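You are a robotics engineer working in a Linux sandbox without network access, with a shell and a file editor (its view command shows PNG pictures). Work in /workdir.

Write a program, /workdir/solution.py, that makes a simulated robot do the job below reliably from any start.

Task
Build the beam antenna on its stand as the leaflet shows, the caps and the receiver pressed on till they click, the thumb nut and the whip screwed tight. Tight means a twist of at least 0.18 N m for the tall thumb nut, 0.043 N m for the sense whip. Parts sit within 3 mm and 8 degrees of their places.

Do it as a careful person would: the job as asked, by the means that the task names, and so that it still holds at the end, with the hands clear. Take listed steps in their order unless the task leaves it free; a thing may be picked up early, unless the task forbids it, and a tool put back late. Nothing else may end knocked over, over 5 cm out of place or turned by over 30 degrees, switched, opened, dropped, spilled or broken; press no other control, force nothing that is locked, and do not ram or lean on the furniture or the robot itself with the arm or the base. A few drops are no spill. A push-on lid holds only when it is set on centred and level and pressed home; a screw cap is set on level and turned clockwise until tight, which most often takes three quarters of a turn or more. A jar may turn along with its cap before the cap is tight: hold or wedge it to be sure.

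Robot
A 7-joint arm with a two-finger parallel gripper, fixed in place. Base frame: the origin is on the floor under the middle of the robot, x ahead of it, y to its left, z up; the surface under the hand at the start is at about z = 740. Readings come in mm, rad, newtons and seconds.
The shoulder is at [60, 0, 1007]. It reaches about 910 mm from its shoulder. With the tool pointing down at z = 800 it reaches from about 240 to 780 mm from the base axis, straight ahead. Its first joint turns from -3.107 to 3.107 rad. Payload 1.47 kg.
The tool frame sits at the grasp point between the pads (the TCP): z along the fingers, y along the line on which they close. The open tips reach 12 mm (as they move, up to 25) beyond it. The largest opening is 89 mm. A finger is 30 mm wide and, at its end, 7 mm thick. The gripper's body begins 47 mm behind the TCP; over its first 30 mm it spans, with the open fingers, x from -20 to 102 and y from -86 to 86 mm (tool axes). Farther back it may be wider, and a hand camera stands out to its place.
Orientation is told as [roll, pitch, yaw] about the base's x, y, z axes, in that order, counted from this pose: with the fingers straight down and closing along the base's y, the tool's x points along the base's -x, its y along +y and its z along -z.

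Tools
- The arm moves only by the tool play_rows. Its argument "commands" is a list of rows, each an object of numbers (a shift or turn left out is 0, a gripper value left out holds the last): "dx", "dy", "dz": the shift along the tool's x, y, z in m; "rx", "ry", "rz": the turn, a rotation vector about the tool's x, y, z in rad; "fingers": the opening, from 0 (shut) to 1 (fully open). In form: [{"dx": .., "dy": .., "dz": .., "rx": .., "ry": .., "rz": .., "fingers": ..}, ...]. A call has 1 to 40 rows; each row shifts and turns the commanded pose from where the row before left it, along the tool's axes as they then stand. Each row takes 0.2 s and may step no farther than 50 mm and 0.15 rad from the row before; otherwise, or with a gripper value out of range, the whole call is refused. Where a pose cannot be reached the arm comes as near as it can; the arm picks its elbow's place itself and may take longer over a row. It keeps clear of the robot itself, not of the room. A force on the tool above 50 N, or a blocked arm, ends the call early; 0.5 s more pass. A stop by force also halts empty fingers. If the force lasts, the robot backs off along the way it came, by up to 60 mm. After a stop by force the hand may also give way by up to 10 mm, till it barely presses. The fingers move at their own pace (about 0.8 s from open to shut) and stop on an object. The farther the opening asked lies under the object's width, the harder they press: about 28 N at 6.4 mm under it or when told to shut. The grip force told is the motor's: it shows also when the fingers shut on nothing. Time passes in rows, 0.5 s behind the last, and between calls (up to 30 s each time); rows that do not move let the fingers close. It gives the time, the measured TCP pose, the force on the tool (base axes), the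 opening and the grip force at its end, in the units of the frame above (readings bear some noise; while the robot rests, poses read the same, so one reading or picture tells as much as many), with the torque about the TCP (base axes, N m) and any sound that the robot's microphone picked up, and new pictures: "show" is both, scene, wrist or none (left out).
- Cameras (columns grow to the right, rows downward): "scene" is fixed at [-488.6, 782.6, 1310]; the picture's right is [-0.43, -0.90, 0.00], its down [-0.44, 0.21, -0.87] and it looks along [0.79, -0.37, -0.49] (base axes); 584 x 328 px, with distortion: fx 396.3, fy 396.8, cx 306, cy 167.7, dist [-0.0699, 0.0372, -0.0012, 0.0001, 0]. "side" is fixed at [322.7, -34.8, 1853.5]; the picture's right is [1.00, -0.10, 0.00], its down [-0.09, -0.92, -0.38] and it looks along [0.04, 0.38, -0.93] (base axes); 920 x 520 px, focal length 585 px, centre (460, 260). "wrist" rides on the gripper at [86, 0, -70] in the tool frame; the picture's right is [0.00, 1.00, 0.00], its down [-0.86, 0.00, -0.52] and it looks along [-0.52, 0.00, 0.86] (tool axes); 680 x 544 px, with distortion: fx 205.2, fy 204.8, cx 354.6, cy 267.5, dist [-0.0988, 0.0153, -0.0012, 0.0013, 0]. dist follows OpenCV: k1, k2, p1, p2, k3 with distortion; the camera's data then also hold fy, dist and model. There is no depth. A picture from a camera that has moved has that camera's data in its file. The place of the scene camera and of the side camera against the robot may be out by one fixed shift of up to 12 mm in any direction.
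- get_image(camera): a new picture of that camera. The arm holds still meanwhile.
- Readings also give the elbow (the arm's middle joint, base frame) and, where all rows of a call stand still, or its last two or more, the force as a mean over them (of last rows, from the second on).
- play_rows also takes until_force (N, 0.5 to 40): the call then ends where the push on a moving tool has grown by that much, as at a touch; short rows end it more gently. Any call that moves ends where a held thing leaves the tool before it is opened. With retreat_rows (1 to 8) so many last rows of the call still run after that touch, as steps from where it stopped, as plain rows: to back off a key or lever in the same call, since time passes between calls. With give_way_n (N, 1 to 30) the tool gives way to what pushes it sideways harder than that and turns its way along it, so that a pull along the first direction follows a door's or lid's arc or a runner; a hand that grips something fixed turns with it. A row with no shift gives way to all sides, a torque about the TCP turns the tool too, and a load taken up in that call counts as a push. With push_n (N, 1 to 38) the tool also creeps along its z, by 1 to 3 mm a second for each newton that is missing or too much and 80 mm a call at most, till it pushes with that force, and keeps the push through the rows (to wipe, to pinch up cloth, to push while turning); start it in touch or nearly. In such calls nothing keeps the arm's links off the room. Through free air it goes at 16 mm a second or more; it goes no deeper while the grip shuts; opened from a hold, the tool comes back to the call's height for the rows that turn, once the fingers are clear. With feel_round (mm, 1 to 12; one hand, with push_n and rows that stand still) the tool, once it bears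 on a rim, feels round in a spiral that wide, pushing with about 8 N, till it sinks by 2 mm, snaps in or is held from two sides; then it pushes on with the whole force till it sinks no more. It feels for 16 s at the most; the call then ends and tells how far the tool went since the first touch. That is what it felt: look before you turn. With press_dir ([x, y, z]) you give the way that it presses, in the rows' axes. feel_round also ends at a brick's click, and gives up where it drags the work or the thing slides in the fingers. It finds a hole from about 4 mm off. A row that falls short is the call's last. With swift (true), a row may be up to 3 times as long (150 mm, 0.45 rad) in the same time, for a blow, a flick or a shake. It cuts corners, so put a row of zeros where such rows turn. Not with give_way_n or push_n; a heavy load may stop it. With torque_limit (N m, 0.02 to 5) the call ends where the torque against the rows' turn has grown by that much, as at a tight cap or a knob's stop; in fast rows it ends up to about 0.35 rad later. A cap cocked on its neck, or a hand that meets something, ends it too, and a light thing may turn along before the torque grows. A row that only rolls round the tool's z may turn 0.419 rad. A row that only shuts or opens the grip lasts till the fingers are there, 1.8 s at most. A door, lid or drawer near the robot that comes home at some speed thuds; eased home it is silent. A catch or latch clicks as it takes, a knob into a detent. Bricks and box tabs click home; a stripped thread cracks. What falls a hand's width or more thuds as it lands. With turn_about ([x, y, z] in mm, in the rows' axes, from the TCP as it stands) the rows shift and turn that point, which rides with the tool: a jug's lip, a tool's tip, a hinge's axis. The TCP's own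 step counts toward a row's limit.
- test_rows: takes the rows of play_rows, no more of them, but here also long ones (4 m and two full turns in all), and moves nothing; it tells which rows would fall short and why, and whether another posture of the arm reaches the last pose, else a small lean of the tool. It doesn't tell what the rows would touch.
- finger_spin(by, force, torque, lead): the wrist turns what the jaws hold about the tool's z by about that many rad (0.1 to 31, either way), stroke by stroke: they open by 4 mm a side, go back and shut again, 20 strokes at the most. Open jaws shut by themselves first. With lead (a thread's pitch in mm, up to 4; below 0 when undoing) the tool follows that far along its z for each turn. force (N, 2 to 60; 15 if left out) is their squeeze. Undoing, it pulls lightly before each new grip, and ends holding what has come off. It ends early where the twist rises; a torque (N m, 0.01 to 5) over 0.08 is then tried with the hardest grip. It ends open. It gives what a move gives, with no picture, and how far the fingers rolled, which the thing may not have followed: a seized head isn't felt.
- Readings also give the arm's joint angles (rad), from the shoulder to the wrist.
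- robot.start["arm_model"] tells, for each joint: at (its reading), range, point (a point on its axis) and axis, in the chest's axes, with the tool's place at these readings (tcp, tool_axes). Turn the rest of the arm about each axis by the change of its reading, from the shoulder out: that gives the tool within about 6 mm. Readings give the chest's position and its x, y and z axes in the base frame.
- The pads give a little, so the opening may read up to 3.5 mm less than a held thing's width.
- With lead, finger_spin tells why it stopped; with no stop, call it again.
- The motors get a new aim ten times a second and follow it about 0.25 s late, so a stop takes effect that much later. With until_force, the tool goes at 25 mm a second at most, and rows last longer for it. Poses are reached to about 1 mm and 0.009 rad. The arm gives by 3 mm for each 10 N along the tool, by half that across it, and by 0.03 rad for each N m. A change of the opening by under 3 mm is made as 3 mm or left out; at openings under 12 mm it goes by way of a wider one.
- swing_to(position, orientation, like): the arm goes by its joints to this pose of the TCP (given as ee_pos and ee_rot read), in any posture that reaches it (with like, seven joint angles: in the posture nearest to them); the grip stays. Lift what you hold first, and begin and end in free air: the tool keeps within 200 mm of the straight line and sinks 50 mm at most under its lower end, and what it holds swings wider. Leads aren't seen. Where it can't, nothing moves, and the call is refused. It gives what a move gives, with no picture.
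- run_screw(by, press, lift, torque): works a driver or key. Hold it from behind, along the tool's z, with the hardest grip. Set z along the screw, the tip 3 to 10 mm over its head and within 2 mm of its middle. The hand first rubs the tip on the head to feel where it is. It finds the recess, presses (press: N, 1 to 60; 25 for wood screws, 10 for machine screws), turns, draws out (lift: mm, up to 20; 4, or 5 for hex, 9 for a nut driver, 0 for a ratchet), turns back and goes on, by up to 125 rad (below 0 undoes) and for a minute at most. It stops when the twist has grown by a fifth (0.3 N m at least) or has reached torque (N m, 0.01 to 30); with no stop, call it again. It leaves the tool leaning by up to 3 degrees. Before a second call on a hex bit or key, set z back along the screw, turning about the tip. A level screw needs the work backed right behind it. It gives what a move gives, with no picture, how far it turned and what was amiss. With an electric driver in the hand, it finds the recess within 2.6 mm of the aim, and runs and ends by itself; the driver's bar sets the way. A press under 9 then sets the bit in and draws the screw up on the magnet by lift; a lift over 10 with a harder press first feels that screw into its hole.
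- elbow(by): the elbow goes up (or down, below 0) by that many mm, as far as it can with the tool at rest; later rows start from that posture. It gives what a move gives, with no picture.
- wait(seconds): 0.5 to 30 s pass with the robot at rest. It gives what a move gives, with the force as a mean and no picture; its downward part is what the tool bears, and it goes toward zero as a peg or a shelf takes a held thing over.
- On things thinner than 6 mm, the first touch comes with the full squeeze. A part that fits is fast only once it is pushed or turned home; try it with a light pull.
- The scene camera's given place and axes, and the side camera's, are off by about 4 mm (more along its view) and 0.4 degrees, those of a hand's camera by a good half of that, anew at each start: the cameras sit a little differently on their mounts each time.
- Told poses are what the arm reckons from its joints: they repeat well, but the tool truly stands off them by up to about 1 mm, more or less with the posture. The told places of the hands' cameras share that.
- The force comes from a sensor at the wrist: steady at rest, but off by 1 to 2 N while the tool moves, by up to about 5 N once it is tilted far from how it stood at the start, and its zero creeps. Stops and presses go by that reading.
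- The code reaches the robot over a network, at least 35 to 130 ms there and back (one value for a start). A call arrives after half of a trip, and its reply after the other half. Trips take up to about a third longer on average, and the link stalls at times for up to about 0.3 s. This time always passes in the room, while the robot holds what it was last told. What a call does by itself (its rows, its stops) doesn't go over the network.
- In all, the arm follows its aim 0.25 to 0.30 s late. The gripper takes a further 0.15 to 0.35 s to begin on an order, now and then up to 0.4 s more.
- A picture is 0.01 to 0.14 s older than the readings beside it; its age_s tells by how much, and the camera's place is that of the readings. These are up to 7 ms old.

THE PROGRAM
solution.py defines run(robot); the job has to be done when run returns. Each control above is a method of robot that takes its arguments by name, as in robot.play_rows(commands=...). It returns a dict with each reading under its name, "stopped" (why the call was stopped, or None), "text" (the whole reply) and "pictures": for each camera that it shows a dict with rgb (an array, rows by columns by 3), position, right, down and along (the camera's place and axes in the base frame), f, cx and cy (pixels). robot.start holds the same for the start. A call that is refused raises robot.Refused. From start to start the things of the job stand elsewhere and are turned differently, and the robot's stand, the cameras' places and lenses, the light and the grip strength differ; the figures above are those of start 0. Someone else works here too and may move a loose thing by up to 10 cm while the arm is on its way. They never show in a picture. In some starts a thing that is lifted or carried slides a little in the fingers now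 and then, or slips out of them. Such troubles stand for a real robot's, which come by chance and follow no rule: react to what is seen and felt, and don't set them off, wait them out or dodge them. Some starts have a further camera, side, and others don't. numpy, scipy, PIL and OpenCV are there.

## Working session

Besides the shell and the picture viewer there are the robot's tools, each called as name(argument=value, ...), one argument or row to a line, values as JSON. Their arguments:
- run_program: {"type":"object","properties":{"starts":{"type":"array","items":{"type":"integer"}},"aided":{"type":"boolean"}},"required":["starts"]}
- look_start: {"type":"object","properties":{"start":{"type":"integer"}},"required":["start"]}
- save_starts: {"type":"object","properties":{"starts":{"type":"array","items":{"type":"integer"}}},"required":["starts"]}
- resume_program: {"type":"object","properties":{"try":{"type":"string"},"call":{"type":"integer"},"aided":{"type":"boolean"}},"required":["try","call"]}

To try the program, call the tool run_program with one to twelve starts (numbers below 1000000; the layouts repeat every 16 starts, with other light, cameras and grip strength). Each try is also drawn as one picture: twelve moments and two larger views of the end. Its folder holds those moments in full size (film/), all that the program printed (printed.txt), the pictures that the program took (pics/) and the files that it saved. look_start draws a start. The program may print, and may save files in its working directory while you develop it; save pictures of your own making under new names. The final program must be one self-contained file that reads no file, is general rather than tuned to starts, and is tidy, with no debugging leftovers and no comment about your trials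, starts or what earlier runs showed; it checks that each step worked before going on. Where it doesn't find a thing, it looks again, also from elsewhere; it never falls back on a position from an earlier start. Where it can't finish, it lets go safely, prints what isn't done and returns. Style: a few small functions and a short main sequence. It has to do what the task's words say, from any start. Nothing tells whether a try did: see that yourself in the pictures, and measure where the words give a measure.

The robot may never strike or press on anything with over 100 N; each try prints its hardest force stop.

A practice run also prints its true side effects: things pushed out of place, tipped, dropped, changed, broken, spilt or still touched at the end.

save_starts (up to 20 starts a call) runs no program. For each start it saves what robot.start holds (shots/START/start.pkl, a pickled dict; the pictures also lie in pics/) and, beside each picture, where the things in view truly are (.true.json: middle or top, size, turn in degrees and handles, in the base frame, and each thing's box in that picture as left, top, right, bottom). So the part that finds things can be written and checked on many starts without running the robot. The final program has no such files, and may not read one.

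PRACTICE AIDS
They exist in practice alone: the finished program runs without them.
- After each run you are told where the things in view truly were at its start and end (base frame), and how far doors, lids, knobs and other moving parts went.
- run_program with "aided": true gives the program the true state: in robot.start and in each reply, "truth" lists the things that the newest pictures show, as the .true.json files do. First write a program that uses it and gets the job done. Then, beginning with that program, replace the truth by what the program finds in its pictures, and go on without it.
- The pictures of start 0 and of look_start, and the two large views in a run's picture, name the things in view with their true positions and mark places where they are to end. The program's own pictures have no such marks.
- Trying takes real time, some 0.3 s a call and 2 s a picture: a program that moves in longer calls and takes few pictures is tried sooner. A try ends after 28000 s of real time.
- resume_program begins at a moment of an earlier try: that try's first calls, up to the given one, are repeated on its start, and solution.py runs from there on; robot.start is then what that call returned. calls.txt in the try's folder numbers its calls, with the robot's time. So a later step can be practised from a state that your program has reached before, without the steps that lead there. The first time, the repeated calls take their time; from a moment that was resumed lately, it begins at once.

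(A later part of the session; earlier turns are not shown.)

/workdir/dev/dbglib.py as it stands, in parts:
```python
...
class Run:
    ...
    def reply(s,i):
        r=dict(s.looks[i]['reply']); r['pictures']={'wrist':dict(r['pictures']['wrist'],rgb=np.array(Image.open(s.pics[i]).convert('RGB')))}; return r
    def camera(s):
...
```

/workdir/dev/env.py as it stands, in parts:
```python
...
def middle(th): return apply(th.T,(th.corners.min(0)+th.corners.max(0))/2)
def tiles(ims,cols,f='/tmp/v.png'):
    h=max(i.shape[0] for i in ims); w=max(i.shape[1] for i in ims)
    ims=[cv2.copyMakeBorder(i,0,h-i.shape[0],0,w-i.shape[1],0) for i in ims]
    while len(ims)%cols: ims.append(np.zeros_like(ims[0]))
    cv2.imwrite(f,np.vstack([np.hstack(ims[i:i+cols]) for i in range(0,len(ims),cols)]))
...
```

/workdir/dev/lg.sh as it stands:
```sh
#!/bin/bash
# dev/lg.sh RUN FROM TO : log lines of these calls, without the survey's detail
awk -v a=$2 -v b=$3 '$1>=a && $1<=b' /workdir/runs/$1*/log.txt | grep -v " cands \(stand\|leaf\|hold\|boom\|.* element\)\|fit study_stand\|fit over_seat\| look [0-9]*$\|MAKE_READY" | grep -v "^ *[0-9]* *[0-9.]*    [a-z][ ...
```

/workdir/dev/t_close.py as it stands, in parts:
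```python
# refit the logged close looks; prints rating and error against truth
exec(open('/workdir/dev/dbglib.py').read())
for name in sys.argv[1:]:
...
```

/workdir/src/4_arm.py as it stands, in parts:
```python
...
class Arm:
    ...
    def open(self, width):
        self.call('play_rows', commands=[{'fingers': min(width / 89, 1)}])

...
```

```bash
cd /workdir; grep "^ *41 " runs/033_start3/log.txt | cut -c1-200; grep "fit carry" runs/033*/log.txt | sed 's/runs.033_start//; s/.log.txt: */ /' | awk '{$3="";print}' | sed 's/\[[0-9. -]*\] y[-0-9.]* t[0-9.]* moved/moved/; s/fit carry//' | awk '{m=$0; sub(/.*moved \[/,"",m); split(m,a," "); t=$0; sub(/.*turned /,"",t); if (a[1]^2+a[2]^2+a[3]^2>2.2 || t+0>1.5) print}'; dev/lg.sh 033_start3 86 93 150 | grep -v "cands\|search";  dev/lg.sh 033_start3 302 308 150 | grep -v "cands\|search"
cat > /tmp/t.py <<'E'
exec(open('/workdir/dev/dbglib.py').read())
r=Run('033_start3'); print([t for t in r.looks[10]['reply']['truth'] if 'orange' in t['name']]); cv2.imwrite('/tmp/v.png',r.reply(10)['pictures']['wrist']['rgb'][:,:,::-1])
E
python3 /tmp/t.py
```

```text
  41  105.9            . play_ n1 look [526.4 222.4 812.3] y93.6 t0.2 F [-0.3 -0.2  0.2] o 35.9 0.1
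  41  105.9            look 10
  41  105.9            search orange element 0.03 [537.8 242.9 739.7] y38.4 t0.1 moved [11.52 20.17 -0.01]
  41  105.9            cands orange element
  41  105.9            SETBACK the orange element is not where it was
  41  105.9  LET_GO
1 31   thumb nut 0.66 moved [ 0.5 -0.78 2.03] turned 0.1 TRUTH err [ 0.61 -0.78 0.39] yaw -29.0 tilt 1
1 61   cap 0.51 moved [ 0.4 -0.47 0.63] turned 4.5 TRUTH err [-0.05 -0.44 0.25] yaw 97.0 tilt 0
1 93   cap 0.45 moved [0.3 0.24 0.89] turned 3.6 TRUTH err [0.15 0.6 0.87] yaw -114.0 tilt 1
1 108   whip 0.71 moved [0.78 0.25 1.54] turned 0.1 TRUTH err [0.43 0.26 0.76] yaw 34.0 tilt 1
1 272   cap 0.47 moved [0.37 0.01 0.4 ] turned 4.1 TRUTH err [ 0.38 -0.23 -0.59] yaw -9.0 tilt 0
1 298   cap 0.52 moved [0.39 0.23 0.38] turned 4.6 TRUTH err [ 0.49 -0.06 0.45] yaw 98.0 tilt 0
1 324   cap 0.48 moved [ 0.52 -0.04 -0.03] turned 4.7 TRUTH err [-0.44 -0.57 0.27] yaw -157.0 tilt 0
1 350   cap 0.49 moved [ 0.34 -0.43 0.47] turned 4.7 TRUTH err [ 0.76 -0.17 0.56] yaw -93.0 tilt 0
1 376   cap 0.34 moved [ 0.19 -0.18 0.68] turned 4.1 TRUTH err [-0.06 -0.18 0.1 ] yaw -145.0 tilt 0
1 400   cap 0.44 moved [ 0.15 -0.11 0.65] turned 3.7 TRUTH err [-0.05 -0.47 0.23] yaw -153.0 tilt 0
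1 426   receiver 0.43 moved [-0.61 0.08 -2.37] turned 1.1 TRUTH err [-1.04 -0.2 1.04] yaw -90.0 tilt 2
2 139   blue element 0.59 moved [-0.23 -0.6 -2.01] turned 0.2 TRUTH err [ 0.19 -0.67 0.74] yaw 90.0 tilt 0
2 174   orange element 0.00 moved [ 0.32 0.8 -2.27] turned 0.7 TRUTH err [0.02 0.11 1.14] yaw -90.0 tilt 39
2 282   cap 0.47 moved [0.4 0.07 0.57] turned 5.1 TRUTH err [0.76 0.03 0.05] yaw 166.0 tilt 0
2 335   cap 0.39 moved [ 0.01 -0.33 0.16] turned 2.3 TRUTH err [-0.21 -0.67 0.43] yaw 135.0 tilt 0
2 360   cap 0.45 moved [ 0.41 -0.54 -0.11] turned 4.7 TRUTH err [-0.21 -0.28 0.14] yaw -81.0 tilt 0
2 385   cap 0.40 moved [ 0.14 -0.16 0.5 ] turned 3.7 TRUTH err [-0.85 -0.46 0.37] yaw -129.0 tilt 1
2 441   receiver 0.29 moved [ 0.84 -0.29 -0.1 ] turned 3.7 TRUTH err [-0.4 -0.63 -1.06] yaw -97.0 tilt 0
3 65   cap 0.38 moved [ 0.64 0.38 -3.45] turned 0.0 TRUTH err [ 0.46 0.38 -0.81] yaw -150.0 tilt 1
3 121   cap 0.31 moved [0.33 0.16 0.45] turned 2.9 TRUTH err [0.17 0.69 0.71] yaw 21.0 tilt 0
3 136   receiver 0.25 moved [-0.32 -0.13 -0.66] turned 1.7 TRUTH err [-0.14 0.51 -0.21] yaw -30.0 tilt 90
3 152   whip 0.64 moved [-0.07 0.33 -0.1 ] turned 1.6 TRUTH err [-1.68 0.08 -0.05] yaw 5.0 tilt 2
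3 258   orange element 0.60 moved [ 0.45 0.69 -1.43] turned 0.9 TRUTH err [-0.3 0.6 0.08] yaw 136.0 tilt 0
3 348   purple element 0.62 moved [-0.08 0.58 -2.44] turned 0.4 TRUTH err [0.3 0.8 0.49] yaw 136.0 tilt 0
3 365   cap 0.37 moved [0.02 0.31 0.72] turned 4.6 TRUTH err [0.68 1.16 0.24] yaw -14.0 tilt 0
3 394   cap 0.33 moved [ 0.24 0.46 -0.81] turned 3.3 TRUTH err [-0.1 0.55 -0.27] yaw 0.0 tilt 0
3 421   cap 0.50 moved [-0.04 0.36 0.02] turned 3.6 TRUTH err [ 0.07 0.55 -0.36] yaw 55.0 tilt 0
3 447   cap 0.32 moved [0.03 0.18 0.16] turned 2.6 TRUTH err [0.95 0.54 0.38] yaw -172.0 tilt 0
3 472   cap 0.32 moved [0.05 0.36 0.05] turned 3.9 TRUTH err [ 0.37 -0.34 0.19] yaw 24.0 tilt 0
3 501   cap 0.34 moved [0.05 0.43 0.29] turned 4.1 TRUTH err [ 0.51 0.17 -0.17] yaw 47.0 tilt 0
86 . swing [322.8 538.7 926.7] y52.7 t7.0 F [ 0.3 -0.6  0.7] o 29.6 0.0 [ 1.1   0.39  0.04  1.68 -0.08  0.96  0.26]
87 . swing [146.4 734.1 902.2] y59.6 t15.2 F [ 0.4 -0.9  0.9] o 29.6 0.0 [ 1.47  0.87  0.03  1.02 -0.16  1.02  0.52]
88 . play_ n3 [145.9 734.1 815.8] y59.6 t15.2 F [ 0.4 -1.   0.7] o 29.6 0.1
88 LOCATE cap[146.6 736.0 739.9] y179.7 t0.0
89 . play_ n1 look [146.0 734.2 815.8] y59.6 t15.2 F [ 0.4 -0.8  0.7] o 29.6 0.0
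90 . play_ n1 [146.5 736.4 816.5] y65.1 t15.3 F [ 0.2 -1.   0.7] o 29.6 0.2
91 . play_ n9 F4 [146.6 735.7 771.2] y65.1 t15.3 F [ 0.3 -1.   0.6] o 29.6 0.0
92 . play_ n1 o0 [146.7 735.8 772.3] y65.1 t15.3 F [ 0.4 -1.   1. ] o 15.1 27.7
92 plan width 16 grip [1.0 1.7 32.5] y-120.0 t15.0 target [52.0 460.0 740.0] y-150.0 t0.0
92 CARRY
93 . play_ n5 [147.1 736.1 909.0] y65.0 t15.3 F [ 0.6 -1.1  0.6] o 0.0 23.2 heard: thud stopped in row 5: the held thing left the tool; the commanded 
93 SETBACK stopped in row 5: the held thing left the tool; the commanded pose is now the measured one
93 LET_GO
93 RELEASE
302 . play_ n3 [673.2 -16.8 813.2] y-8.4 t0.0 F [ 0.4 -0.9  0.8] o 35.7 0.0
302 LOCATE purple element[672.9 -16.9 739.8] y81.6 t0.0
303 . play_ n1 look [672.8 -16.8 812.7] y-8.4 t0.0 F [ 0.4 -0.6  0.6] o 35.7 0.1
304 . play_ n1 [672.8 -16.9 812.8] y-8.4 t0.0 F [ 0.5 -0.7  0.6] o 35.7 0.0
305 . play_ n9 F4 [672.8 -16.7 767.5] y-8.4 t0.0 F [ 0.4 -0.7  0.5] o 35.7 0.1
306 . play_ n1 o0 [672.9 -16.6 767.7] y-8.4 t0.0 F [ 0.2 -0.7  0.7] o 22.1 28.0
306 plan width 22 grip [-0.0 -0.2 27.9] y-90.0 t0.0 target [574.1 240.3 806.4] y135.8 t0.1
306 INSERT
306 CARRY
307 . play_ n5 [672.6 -16.8 903.3] y-8.4 t0.0 F [ 0.3 -0.7  0.3] o 22.1 27.5
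308 . swing [592.6 216.1 903.1] y39.0 t0.3 F [-1.3  2.4  1.2] o 0.0 19.8 [ 0.39  0.41 -0.01  1.69 -0.    1.04 -0.29] heard: thud stopped: the held thi
308 SETBACK the held thing left the tool; the commanded pose is now the measured one
308 LET_GO
308 RELEASE
[{'name': 'orange antenna element', 'centre': [583.0, 144.0, 747.0], 'size': [22.0, 154.0, 14.0], 'yaw': 4.0, 'tilt': 0, 'foot_top_z': [740.0, 754.0]}]
```

View /tmp/v.png

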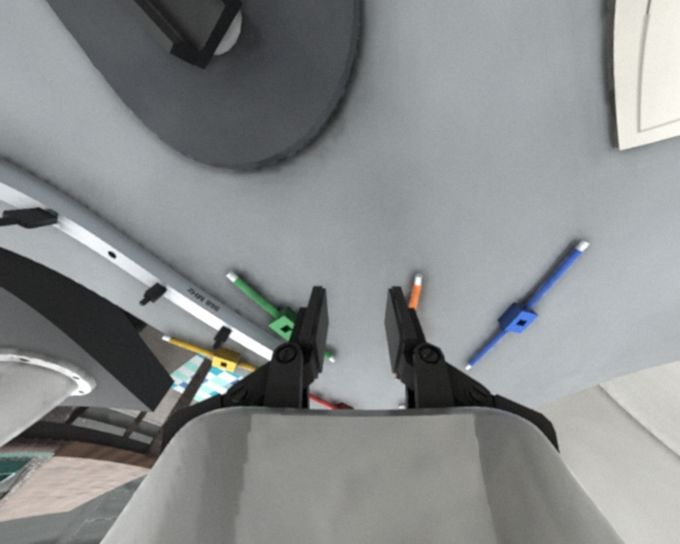

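```bash
cd /workdir; ls; wc -l src/*
```

```text
data
dev
pics
runs
shots
solution.py
src
start0
  132 src/1_shapes.py
  122 src/2_kit.py
  306 src/3_vision.py
  183 src/4_arm.py
  109 src/5_plan.py
  360 src/6_job.py
 1212 total
```

```bash
cd /workdir; cat src/1_shapes.py src/2_kit.py
```

```text
"""Builds the beam antenna on its stand.

Things are found by fitting their shapes to pictures of the wrist camera. Each part is picked up, turned over on
the table if need be, lined up over its seat, lowered by touch and then pressed or screwed home.
Lengths are in mm, forces in N, and poses are 4 x 4 matrices in the base frame.
"""
from dataclasses import dataclass
from functools import lru_cache
from itertools import product

import cv2
import numpy as np
from numpy.linalg import inv, norm
from scipy.spatial import ConvexHull
from scipy.spatial.transform import Rotation

TABLE = 740.0
X, Y, Z = np.eye(3)


class Setback(Exception):
    """A step did not work out, and may be tried again."""


class Refusal(Setback):
    """The robot would not make a move."""


# ---------------------------------------------------------------- poses and solids

def pose(position=(0, 0, 0), axes=np.eye(3)):
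    T = np.eye(4)
    T[:3, :3], T[:3, 3] = axes, position
    return T


def shift(x=0.0, y=0.0, z=0.0):
    return pose((x, y, z))


def turn(axis, degrees):
    return pose(axes=Rotation.from_rotvec(np.radians(degrees) * axis).as_matrix())


def tool_pose(reply):
    return pose(reply['ee_pos'], Rotation.from_euler('xyz', reply['ee_rot']).as_matrix() * [-1, 1, -1])


def apply(T, points):
    return np.asarray(points, float) @ T[:3, :3].T + T[:3, 3]


def twist(A, B):
    """The rotation vector that turns pose A into pose B, in A's axes."""
    return Rotation.from_matrix(A[:3, :3].T @ B[:3, :3]).as_rotvec()


def apart(A, B):
    return norm(A[:3, 3] - B[:3, 3])


def bearing(v):
    return np.degrees(np.arctan2(v[1], v[0]))


def box(x, y, z):
    """Corners of a box; each side is a range or a half length."""
    return np.array(list(product(*[s if np.ndim(s) else (-s, s) for s in (x, y, z)])), float)


def lathe(*profile, sides=20):
    """Corners of a round body about z with the given (radius, height) outline."""
    a = np.arange(sides) * 2 * np.pi / sides
    return np.vstack([np.c_[r * np.cos(a), r * np.sin(a), np.full(sides, z)] for r, z in profile])


class Solid:
    """A convex body. Its colour is given as a multiple of the table's."""

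    def __init__(self, corners, colour):
        hull = ConvexHull(corners)
        self.corners, self.colour = corners, np.ones(3) * colour
        self.planes = np.unique(hull.equations.round(5), axis=0)
        self.centre = (corners.min(0) + corners.max(0)) / 2
        self.radius = norm(corners - self.centre, axis=1).max()
        normals = hull.equations[:, :3]
        edges = [(np.delete(hull.simplices[f], k), (f, g)) for f, beside in enumerate(hull.neighbors)
                 for k, g in enumerate(beside) if f < g and normals[f] @ normals[g] < 0.9999]
        self.edges, self.faces = corners[[e for e, _ in edges]], normals[[f for _, f in edges]]

    def moved(self, T):
        return Solid(apply(T, self.corners), self.colour)


def cast(things, origins, rays):
    """The distance along each ray to the first of the things or to the table, and the colour seen there."""
    origins = np.broadcast_to(origins, rays.shape)
    depth, colour = (origins[:, 2] - TABLE + 3) / np.maximum(-rays[:, 2], 1e-3), np.ones(rays.shape)

    def passing(o, d, centre, radius):
        v = centre - o
        return np.nonzero(np.einsum('ij,ij->i', v, v) - np.einsum('ij,ij->i', v, d) ** 2 < radius ** 2)[0]

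    for thing in things:
        near = passing(origins, rays, thing.T[:3, 3], thing.radius)
        o, d = apply(inv(thing.T), origins[near]), rays[near] @ thing.T[:3, :3]
        for solid in thing.solids if len(near) else ():
            i = passing(o, d, solid.centre, solid.radius)
            if len(i):
                slope = d[i] @ solid.planes[:, :3].T + 1e-9
                t = -(o[i] @ solid.planes[:, :3].T + solid.planes[:, 3]) / slope
                entry = np.where(slope < 0, t, 0)
                face, entry = entry.argmax(1), entry.max(1)
                hit = (entry < np.where(slope > 0, t, np.inf).min(1)) & (entry < depth[near[i]])
                light = 0.42 + 0.58 * np.clip(solid.planes[face[hit], :3] @ thing.T[2, :3], -0.3, 1)
                depth[near[i[hit]]], colour[near[i[hit]]] = entry[hit], np.outer(light, solid.colour)
    return depth, colour


def grid(centre, half, step, height):
    """A level square grid of points."""
    a = np.arange(-(half // step), half // step + 1) * step
    return np.dstack([*np.meshgrid(centre[0] + a, centre[1] + a), np.full((len(a), len(a)), height)])


def from_above(things, cells):
    """The height and colour of the things over each cell of a grid."""
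    origins = (cells * [1, 1, 0]).reshape(-1, 3) + (TABLE + 500) * Z
    depth, colour = cast(things, origins, np.broadcast_to(-Z, origins.shape))
    return np.float32(np.maximum(TABLE + 500 - depth, TABLE).reshape(cells.shape[:2])), colour.reshape(cells.shape)


# ---------------------------------------------------------------- the kit

@dataclass(eq=False)
class Kind:
    name: str
    solids: list
    rests: tuple = (np.eye(4),)     # the ways it can lie on the table, upright first
    holds: tuple = ()               # (point, closing axis, width) for the fingers
    corner_holds: tuple = ()        # weaker holds, good enough for moving it on the table
    round: bool = False             # the same all round its z
    turns: int = 2                  # how many headings look alike from afar
    lean: float = 0                 # how far from plumb the hand may be when it mounts it, in degrees
    entry: float = 0                # how high over its seat it first meets what it goes on
    bears: float = 0                # how high over its seat it comes to bear once it has found its way in
    astray: float = 5               # from what height on it cannot have found its way in


class Thing:
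    def __init__(self, kind, T):
        self.kind, self.T, self.solids, self.radius = kind, T, [], 0
        self.add(kind.solids)

    def add(self, solids):
        self.solids = self.solids + solids
        self.corners = np.vstack([solid.corners for solid in self.solids])
        self.radius = norm(self.corners, axis=1).max()

    def middle(self):
        return apply(self.T, (self.corners.min(0) + self.corners.max(0)) / 2)

    def touches(self, points, margin):
        local = apply(inv(self.T), points)
        return any(((local @ s.planes[:, :3].T + s.planes[:, 3]).max(1) < margin).any() for s in self.solids)

    def overlaps(self, other):
        return self.touches(apply(other.T, [solid.centre for solid in other.solids]), 2)


DARK, STEEL, UNKNOWN = 0.36, 1.6, np.nan
POSTS = (-150, -97, -44, 44, 110, 176)
SOCKET, STUD = -204, -9
ALL_ROUND = [turn(Z, a)[:3, 0] for a in range(0, 180, 15)]


def element(name, length, colour):
    def rod(a, b):
        return apply(shift(z=7) @ turn(X, 90), lathe((3.3, a), (3.3, b), sides=12))

    end = length / 2
    solids = [Solid(box(11, 13, (0, 14)), colour), Solid(box(5.2, 3.7, (13, 14.1)), 0.2 * np.array(colour)),
              Solid(rod(8 - end, end - 8), colour)] + [Solid(rod(s * (end - 8), s * end), STEEL) for s in (1, -1)]
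    return Kind(f'{name} element', solids, holds=[((0, 0, 8), X, 22)],
                corner_holds=[((x, 0, 11), Y, 26) for x in (8, -8)], turns=1, entry=22)


def stand_solids():
    wall = np.array([(x, y, z) for x in (-28, 28) for y, z in ((8.4, 50), (13.5, 50), (13.5, 61), (11, 61), (8.4, 58.5))])
    return [Solid(lathe((70, 0), (70, 13), (68, 15), sides=48), 0.48), Solid(lathe((15.8, 15), (15.8, 22)), 0.9),
            Solid(lathe((11, 22), (11, 44)), 0.9), Solid(box(28, 13.5, (44, 50)), DARK),
            Solid(wall, DARK), Solid(wall * [1, -1, 1], DARK), Solid(lathe((3.1, 61), (3.1, 73.5), (2, 75)), STEEL)]


def boom_solids():
    post = [Solid(box(4.9, 3.4, (16, 29.5)), DARK), Solid(lathe((2.4, 29.5), (2.4, 37), (1.4, 38), sides=12), DARK)]
    return [Solid(box((-228.5, 196.5), 8, (0, 16)), 1.6), Solid(box((-232, -228.5), 8, (0, 16)), DARK),
            Solid(box((196.5, 200), 8, (0, 16)), DARK), Solid(lathe((3.3, 15), (3.3, 16.1)), DARK),
            Solid(box(18, 8, (16, 26)) + SOCKET * X, 0.45), Solid(box(13.5, 2, (25, 26.1)) + SOCKET * X, 0.16),
            *[solid.moved(shift(x)) for x in POSTS for solid in post]]


def receiver_solids():
    case = np.vstack([lathe((4, 0), (4, 28), sides=12) + corner for corner in box(18, 12, (0,))])
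    return [Solid(case, (0.51, 1.06, 1.04)), Solid(box((-13, -6.6), 1.7, (-6, 0)), DARK),
            Solid(box((-3.1, 12.7), 1.7, (-6, 0)), DARK), Solid(lathe((5, 28), (5, 30), sides=6) + STUD * X, (1.5, 1.3, 0.6)),
            Solid(lathe((3, 30), (3, 34.5), (2, 36)) + STUD * X, STEEL)]


def lying(height, degrees):
    return shift(z=height) @ turn(X, degrees)


STAND = Kind('stand', stand_solids(), turns=13)
HOLDER = Kind('holder', [Solid(box(62, 32, (0, 4)), 0.6), Solid(box((3, 47), 19, (4, 16)), 0.6),
                         Solid(box((11, 39), 2, (15, 16.1)), 0.16), Solid(lathe((3, 4), (3, 12)) - 40 * X, STEEL)])
LEAFLET = Kind('leaflet', [Solid(apply(lying(4, -30), box(210, (0, 2), (0, 297))), 2.1)],
               (np.eye(4), turn(Z, 180)), turns=1)
ROBOT = Kind('robot', [Solid(lathe((90, 0), (90, 220)), UNKNOWN)])
BOOM = Kind('boom', boom_solids(), holds=[((-50, 0, 8), Y, 16)], entry=25)
NUT = Kind('thumb nut', [Solid(lathe((7.1, 0), (7.1, 24.2)), DARK), Solid(lathe((12.7, 24.2), (12.7, 35)), DARK)],
           (np.eye(4), lying(7.3, 78)), [((0, 0, 30), a, 25) for a in ALL_ROUND], round=True, entry=9, bears=6, astray=7.8)
ELEMENTS = [element('blue', 176, (0.55, 0.78, 1.3)), element('red', 164, (1.42, 0.64, 0.6)),
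            element('orange', 154, (1.58, 0.89, 0.45)), element('yellow', 148, (1.63, 1.38, 0.56)),
            element('green', 142, (0.55, 1.04, 0.66)), element('purple', 136, (1.01, 0.66, 1.19))]
CAP = Kind('cap', [Solid(lathe((8, 0), (8, 15)), 1.65)], (np.eye(4), lying(8, 90)),
           [((0, 0, 9), a, 16) for a in ALL_ROUND], round=True, entry=8, bears=1.3)
RECEIVER = Kind('receiver', receiver_solids(),
                (lying(16, 90), lying(16, -90), shift(z=22) @ turn(Y, 90), shift(z=22) @ turn(Y, -90)),
                [((0, 0, 14), X, 44), ((0, 0, 14), Y, 32)], [(corner, Z, 28) for corner in box(17, 11, (14,))],
                turns=4, lean=45, entry=6, bears=1.8, astray=3.5)
WHIP = Kind('whip', [Solid(lathe((7.3, 0), (7.2, 24), (5.2, 30)), DARK), Solid(lathe((5.2, 30), (4.9, 55), (3, 58)), DARK)],
            (np.eye(4), lying(8.5, 93)), [((0, 0, 42), a, 10.3) for a in ALL_ROUND], round=True, entry=6, bears=3, astray=4.8)

STEPS = [(BOOM, shift(z=50)), (NUT, shift(z=66)),
         *[(kind, shift(x, z=66)) for kind, x in zip(ELEMENTS, POSTS)], *[(CAP, shift(x, z=80)) for x in POSTS],
         (RECEIVER, shift(SOCKET, z=76)), (WHIP, shift(SOCKET + STUD, z=106))]
ELBOW_ROOM = Solid(box((-300, -165), (-330, 0), (0, 60)), UNKNOWN)    # kept free for the hand beside the socket


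def fingertip(opening):
    """How far the fingertips reach beyond the tool frame."""
    return np.sqrt(55 ** 2 - (opening / 2 - 9) ** 2) - 30


def hand_boxes(opening):
    """The pad, plate and rib of both fingers, then the rest of the hand, in the tool frame."""
    tip, y = fingertip(opening), opening / 2
    side = [box(13.7, (y, y + 2), (tip - 38, tip - 0.2)), box(15.3, (y + 2, y + 7.8), (tip - 38, tip)),
            box(10, (y + 2, y + 12.6), (tip - 38, tip - 11.7)), box(19, (y, y + 22), (tip - 50, tip - 36))]
    return [*[b * [1, s, 1] for b in side for s in (1, -1)], box(19, y + 34, (-47, tip - 50)),
            box(20, 59 + 0.3 * opening, (-95, -47)), box((-20, 102), 45, (-100, -47)), box(40, 40, (-250, -80))]
```

```bash
cd /workdir; cat src/3_vision.py
```

```text
# ---------------------------------------------------------------- seeing

SEEN = 0.25                                 # the least match that counts as seeing a thing
VIVID = 2.5 * np.eye(3) - 0.5               # brings out hues, which shadows leave alone
LOOSE = (20, 20, 0.3, 0.003, 0.003, 1)      # how unsure the place and turn of a thing on the table are


class Camera:
    """What all pictures share: how far the camera sits off its told place, and the table's colour."""

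    def __init__(self):
        self.offset, self.table = np.zeros(6), None

    def balance(self, views):
        """Takes the commonest colour in the middle of the arm's reach for the table's."""
        cells = grid((0, 0), 650, 10, TABLE).reshape(-1, 3)
        cells = cells[(abs(norm(cells[:, :2], axis=1) - 530) < 120) & (abs(bearing(cells.T) - 20) < 40)]
        pixels = [(view, view.project(cells)) for view in views]
        self.table = np.median(np.vstack([view.colours(uv[uv[:, 0] > 0, None])[:, 0] for view, uv in pixels
                                          if uv.max() > 0]), axis=0)
        for view in views:
            view.balance()


class View:
    """A picture of the wrist camera."""

    def __init__(self, camera, reply):
        picture = reply['pictures']['wrist']
        self.camera, self.lens = camera, np.array(picture['dist'])
        axes = Rotation.from_matrix(np.c_[picture['right'], picture['down'], picture['along']]).as_matrix()
        self.told = pose(picture['position'], axes)
        self.focal, self.middle = np.array([picture['f'], picture['fy']]), np.array([picture['cx'], picture['cy']])
        self.opening = reply['opening']
        colours = [0.25 if self.opening > 60 else UNKNOWN] * 2 + [0.25] * 4 + [UNKNOWN] * 3     # the pads mirror near things
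        solids = [Solid(b - 1.8 * Z, colour) for b, colour in zip(hand_boxes(self.opening), colours)]
        self.hand = Thing(Kind('hand', solids), tool_pose(reply))
        self.image = picture['rgb'].astype(np.float32)
        if camera.table is not None:
            self.balance()

    def balance(self):
        """Turns the colours into multiples of the table's, whatever the exposure."""
        self.image /= self.camera.table
        small = cv2.resize(self.image, None, fx=1 / 8, fy=1 / 8, interpolation=cv2.INTER_AREA)
        gain = small.mean(2)
        plain = (np.ptp(small, axis=2) < 0.04 * gain) & (abs(gain - 1) < 0.3)
        self.image /= np.median(gain[plain]) if plain.mean() > 0.05 else 1

    @property
    def T(self):
        return self.told @ pose(self.camera.offset[:3], Rotation.from_rotvec(self.camera.offset[3:]).as_matrix())

    def project(self, points):
        """Pixel places of points; those out of sight come out at -1."""
        c = apply(inv(self.T), points)
        x, y = (c[:, :2] / np.maximum(c[:, 2:], 1e-3)).T
        r, (k1, k2, p1, p2, k3) = x * x + y * y, self.lens
        g = 1 + r * (k1 + r * (k2 + r * k3))
        uv = np.c_[x * g + 2 * p1 * x * y + p2 * (r + 2 * x * x), y * g + p1 * (r + 2 * y * y) + 2 * p2 * x * y]
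        uv = uv * self.focal + self.middle
        seen = (r < 3.6) & (uv > 6).all(1) & (uv < np.array(self.image.shape[1::-1]) * [1, 0.78] - 6).all(1)
        return np.where(seen[:, None], uv, -1)

    def colours(self, uv):
        uv = uv.astype(np.float32)
        return cv2.remap(self.image, uv[..., 0], uv[..., 1], cv2.INTER_CUBIC)

    def trace(self, points, things):
        """The colour expected in the direction of each point, and how far behind the point it lies."""
        eye = self.T[:3, 3]
        distance = norm(points - eye, axis=1)
        rays = (points - eye) / distance[:, None]
        depth, colour = cast([*things, self.hand], eye, rays)
        hits = apply(inv(self.hand.T), eye + depth[:, None] * rays)
        colour[(abs(hits) < (16, self.opening / 2 + 0.5, 30)).all(1)] *= min(self.opening / 48, 1)    # the fingers' shade
        return colour, depth - distance


def edge_points(thing, view):
    """Points every few pixels along the edges of a thing that face the view: places, directions and weights."""
    eye = apply(inv(thing.T), view.T[:3, 3])
    edges, faces = np.vstack([s.edges for s in thing.solids]), np.vstack([s.faces for s in thing.solids])
    facing = np.einsum('ijk,ik->ij', faces, eye - edges[:, 0]) > 0
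    sharp = (faces[:, 0] * faces[:, 1]).sum(1) < 0.8
    edges = edges[(facing[:, 0] != facing[:, 1]) | (facing[:, 0] & sharp)]
    along, sight = edges[:, 1] - edges[:, 0], edges.mean(1) - eye
    length = norm(np.cross(along, sight), axis=1) / (sight ** 2).sum(1) * view.focal[0] / 2.5
    counts = np.clip(length.round(), 1, 80).astype(int)
    share, i = np.concatenate([(np.arange(n) + 0.5) / n for n in counts]), np.repeat(np.arange(len(edges)), counts)
    return apply(thing.T, edges[i, 0] + share[:, None] * along[i]), along[i] @ thing.T[:3, :3].T, (length / counts)[i]


class Outline:
    """The edge points of a thing that a view should show, with the colours on their two sides."""

    def __init__(self, thing, view, others, focus=None):
        points, along, weight = edge_points(thing, view)
        sight = points - view.T[:3, 3]
        across = np.cross(sight, along)
        across *= (norm(sight, axis=1) / view.focal[0] / (norm(across, axis=1) + 1e-9))[:, None]
        keep = (view.project(points + 2 * across)[:, 0] > 0) & (view.project(points - 2 * across)[:, 0] > 0)
        keep &= (weight > 0.05) & (focus is None or norm(points - focus, axis=1) < 90)
        points, along, across, weight = points[keep], along[keep], across[keep], weight[keep]
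        colours, behind = view.trace(np.vstack([points, points - across, points + across]), [thing, *others])
        shade = 1 - 0.35 * np.exp(-abs(behind) / 50) * (colours == 1).all(1)
        sides = (colours * shade[:, None]).reshape(3, -1, 3)[1:] @ VIVID
        keep = (behind[:len(points)] > -0.5) & (norm(sides[1] - sides[0], axis=1) > 0.15)
        self.view, self.points, self.sides, self.weight = view, points[keep], sides[:, keep], weight[keep]
        self.outward = np.round(np.clip(np.diff(behind.reshape(3, -1)[1:, keep], axis=0)[0] / 6, -1, 1))
        self.uv = view.project(self.points)
        slopes = np.dstack([view.project(self.points + 0.01 * axis) - self.uv for axis in (X, Y, Z)]) / 0.01
        normal = np.einsum('ijk,ik->ij', slopes, along[keep])[:, ::-1] * [1, -1]
        self.normal = normal / (norm(normal, axis=1) * np.sign(np.einsum('ij,ijk,ik->i', normal, slopes, across[keep])))[:, None]
        self.slope = np.einsum('ij,ijk->ik', self.normal, slopes)

    def profiles(self, steps):
        return self.view.colours(self.uv[:, None] + np.asarray(steps)[:, None] * self.normal[:, None]) @ VIVID

    def misses(self, reach):
        """How many pixels off each point the real edge lies, and how much that finding is worth."""
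        steps = np.arange(-reach - 1.5, reach + 1.6, 0.5)
        change = self.sides[1] - self.sides[0]
        level = np.einsum('ijk,ik->ij', self.profiles(steps), change / norm(change, axis=1)[:, None])
        rise, steps = level[:, 4:] - level[:, :-4], steps[2:-2]
        k = (rise * (1 - 0.4 * (steps / (reach + 0.5)) ** 2))[:, 1:-1].argmax(1) + 1
        a, b, c = (rise[np.arange(len(k)), k + j] for j in (-1, 0, 1))
        miss = steps[k] + 0.25 * np.clip((a - c) / np.minimum(a - 2 * b + c, -1e-6), -2, 2)
        return miss, self.weight * np.clip(b / 0.3, 0, 1) * (b > 0.12 * norm(change, axis=1)) / (1 + (4 * miss / reach) ** 2)

    def agreement(self):
        """How well the colours beside each point match those expected, from about 0 to 1."""
        real = self.profiles((-1.3, 1.3)).swapaxes(0, 1)
        a, b = real[1] - real[0], self.sides[1] - self.sides[0]
        alike = np.exp(-((real.mean(0) - self.sides.mean(0)) ** 2).sum(1) / 0.5)
        return alike * 2 * (a * b).sum(1) / (a * a + b * b).sum(1)


def outlines(thing, views, others, focus=None):
    others = [other for other in others if other is not thing]
    found = [Outline(thing, view, others, focus) for view in views]
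    return [outline for outline in found if len(outline.points) > 4]


def best_views(thing, views, others):
    """The few views that show the most of a thing."""
    shown = sorted(outlines(thing, views, others), key=lambda outline: -outline.weight.sum())
    return [outline.view for outline in shown[:3] if outline.weight.sum() > 0.5 * shown[0].weight.sum()]


def equations(outline, centre, reach):
    """Normal equations for a small motion of the thing about centre, and for one of the camera on its mount.

    They allow for the thing being a little larger or smaller than its model, and for blur swelling its outline.
    """
    miss, weight = outline.misses(reach)
    eye, g = outline.view.T, outline.slope
    spread = outline.points - outline.points.mean(0)
    J = np.c_[g, np.cross(outline.points - centre, g),
              -g @ eye[:3, :3], -np.cross(outline.points - eye[:3, 3], g) @ eye[:3, :3],
              miss, 0.3 * (spread * g).sum(1) / spread.std(), 0.5 * outline.outward]
    H = J.T @ (J * weight[:, None]) / 0.5
    H = H[:13, :13] - H[:13, 13:] @ inv(H[13:, 13:] + np.eye(2)) @ H[13:, :13]
    return H[:12, :12], H[:12, 12]


def nudge(thing, step, centre):
    thing.T = pose(centre + step[:3], Rotation.from_rotvec(step[3:]).as_matrix()) @ pose(-centre) @ thing.T


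def match(thing, views, others, focus=None):
    """How well the views show the thing where it is thought to be, from about 0 to 1."""
    shown = outlines(thing, views, others, focus)
    return sum(o.agreement() @ o.weight for o in shown) / (sum(o.weight.sum() for o in shown) + 2)


def fit(thing, views, others, doubt=LOOSE, axes=np.eye(3), reaches=(6, 3, 2, 2), focus=None):
    """Moves the thing till its edges lie on those in the views; doubt is told along the given axes."""
    frame = np.kron(np.eye(2), axes)
    prior, moved = frame @ np.diag(np.array(doubt) ** -2.0) @ frame.T, np.zeros(6)
    for reach in reaches:
        centre = thing.middle() if focus is None else focus
        H, g = prior, -prior @ moved
        for outline in outlines(thing, views, others, focus):
            a, b = equations(outline, centre, reach)
            H, g = H + a[:6, :6], g + b[:6]
        step = np.linalg.solve(H, g)
        nudge(thing, step, centre)
        moved += step
    return match(thing, views, others, focus)


def search(thing, views, others):
    """Fits a thing on the table from several starts around its pose, as its shadow may catch a single fit."""
    best = fit(thing, views, others, reaches=(10, 6, 3, 2))
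    for angle, spin in zip(range(0, 1620, 135), (0, 0.25, -0.25) * 4):
        if best < 0.65:
            trial = Thing(thing.kind, thing.T)
            nudge(trial, np.r_[5 * turn(Z, angle)[:3, 0], spin * min(25 / thing.radius, 1) * Z], thing.middle())
            rating = fit(trial, views, others, reaches=(10, 6, 3, 2))
            if rating > best:
                best, thing.T = rating, trial.T
    return best


def calibrate(views, things=(), reaches=(3, 2, 2, 2)):
    """Finds how the camera sits on its mount: from the fingers, and from things that several views show."""
    camera, n = views[0].camera, 6 * len(things)
    prior = np.r_[np.tile(LOOSE, len(things)), 4, 4, 4, 0.004, 0.004, 0.004] ** -2.0
    moved = np.r_[np.zeros(n), camera.offset]
    for reach in reaches:
        H, g = np.diag(prior), -prior * moved
        for view in views:
            a, b = equations(Outline(view.hand, view, []), view.hand.T[:3, 3], reach)
            H[n:, n:] += a[6:, 6:] / len(views)
            g[n:] += b[6:] / len(views)
        for k, thing in enumerate(things):
            i = np.r_[6 * k:6 * k + 6, n:n + 6]
            for outline in outlines(thing, [view for view in views if apart(view.T, thing.T) < 500], things):
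                a, b = equations(outline, thing.T[:3, 3], reach)
                H[np.ix_(i, i)] += a
                g[i] += b
        step = np.linalg.solve(H, g)
        moved += step
        camera.offset = moved[n:].copy()
        for k, thing in enumerate(things):
            nudge(thing, step[6 * k:6 * k + 6], thing.T[:3, 3].copy())


def likeness(picture, colour):
    """How like a colour each pixel is, from 0 to 1."""
    grey, hue = picture.mean(2), colour - colour.mean()
    tint = picture - grey[..., None]
    if norm(hue) < 0.1:
        return np.clip(1.5 * (grey - 1) / (colour.mean() - 1) - 0.4, 0, 1) * np.exp(-(norm(tint, axis=2) / 0.2) ** 2)
    share = tint @ hue / norm(hue)
    return np.clip(1.5 * share / norm(hue), 0, 1) * np.exp(40 * (share / (norm(tint, axis=2) + 1e-6) - 1))


def template(thing, radius):
    """A thing's main colour from above, and a kernel that rewards it where it should be and faults it just around."""
    height, colours = from_above([thing], grid((0, 0), radius + 15, 3, TABLE))
    low, shown = height < TABLE + 65, sorted(colours[height > TABLE], key=sum)
    main = shown[int(0.55 * len(shown))]
    body = np.uint8(low & (likeness(colours, main) > 0.5))
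    gap = cv2.distanceTransform(1 - body, cv2.DIST_L2, 3)
    rim = low & (gap > np.where(height > TABLE, 0, 1.5)) & (gap < 4.5)
    return main, np.float32(body / body.sum() - rim / rim.sum())


class Map:
    """The views put together into one picture of the table from above, with the known things left out."""

    def __init__(self, views, centre, half, known):
        self.views, self.known, self.cells = views, list(known), grid(centre, half, 3, TABLE + 11)
        points, size, total, weights = self.cells.reshape(-1, 3), self.cells.shape[:2], 1e-3, 1e-3
        for view in views:
            uv, expected = view.project(points), np.ones(points.shape)
            seen = uv[:, 0] > 0
            expected[seen], behind = view.trace(points[seen], known)
            seen[seen] = behind > 0
            colours, expected = view.colours(uv.reshape(*size, 2)), expected.reshape(*size, 3)
            colours[(expected != 1).any(2) & (norm(colours - expected, axis=2) < 0.25)] = 1
            inside = np.clip(cv2.distanceTransform(np.uint8(seen.reshape(size)), cv2.DIST_L2, 3) / 8, 0, 1) ** 4
            weight = (inside * (400 / norm(self.cells - view.T[:3, 3], axis=2)) ** 5)[..., None]
            total, weights = total + weight * colours, weights + weight
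        self.picture = total / weights
        bare = (np.ptp(self.picture, axis=2) < 0.06) & (abs(self.picture.mean(2) - 1) < 0.2) & (weights[..., 0] > 0.01)
        self.on_table = cv2.blur(np.float32(bare), (61, 61)) > 0.2

    def guesses(self, kind, rest, count):
        """The likeliest places for a kind in one way of lying, each with its poses that look alike from above."""
        corners = apply(rest, Thing(kind, rest).corners)
        low = corners[corners[:, 2] < 65, :2]
        centred, radius = shift(*-(low.min(0) + low.max(0)) / 2, TABLE) @ rest, norm(np.ptp(low, axis=0)) / 2
        angles = np.linspace(0, 180, int(radius / 2.5) + 1, endpoint=False)
        colours, kernels = zip(*[template(Thing(kind, turn(Z, a) @ centred), radius) for a in angles])
        like = likeness(self.picture, colours[0]).astype(np.float32)
        scores = [cv2.filter2D(like, -1, kernel) for kernel in kernels]
        angle, score = angles[np.argmax(scores, axis=0)], np.max(scores, axis=0) * self.on_table
        for _ in range(count):
            v, u = np.unravel_index(score.argmax(), score.shape)
            if score[v, u] > 0.15:
                support = from_above(self.known, self.cells[None, None, v, u])[0].item() - TABLE
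                place = shift(*self.cells[v, u, :2], support if support < 17 else 0)
                yield score[v, u], [place @ turn(Z, angle[v, u] + 360 * k / kind.turns) @ centred for k in range(kind.turns)]
            cv2.circle(score, (int(u), int(v)), int(np.clip(radius / 4, 6, 15)), 0, -1)

    def candidates(self, kind, count):
        """Things of a kind fitted at the likeliest places, each with a rating. Upright is the likelier way to rest."""
        for way, rest in enumerate(kind.rests):
            for score, poses in self.guesses(kind, rest, count):
                things = [Thing(kind, T) for T in poses]
                views = best_views(things[0], self.views, self.known)
                matches = [fit(thing, views, self.known, reaches=(10, 6, 3, 2)) for thing in things]
                yield max(matches) * min(score / 0.5, 1) * (0.65 if kind is CAP and way else 1), things[np.argmax(matches)]

    def find(self, kinds):
        """One thing for each entry of the list, as far as the views bear them out."""
        rated = [entry for kind in dict.fromkeys(kinds) for entry in self.candidates(kind, kinds.count(kind) + 2)]
        wanted, found = list(kinds), []
        for rating, thing in sorted(rated, key=lambda entry: -entry[0]):
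            if rating > SEEN and thing.kind in wanted and not any(other.overlaps(thing) for other in self.known + found):
                wanted.remove(thing.kind)
                found.append(thing)
        return found
```

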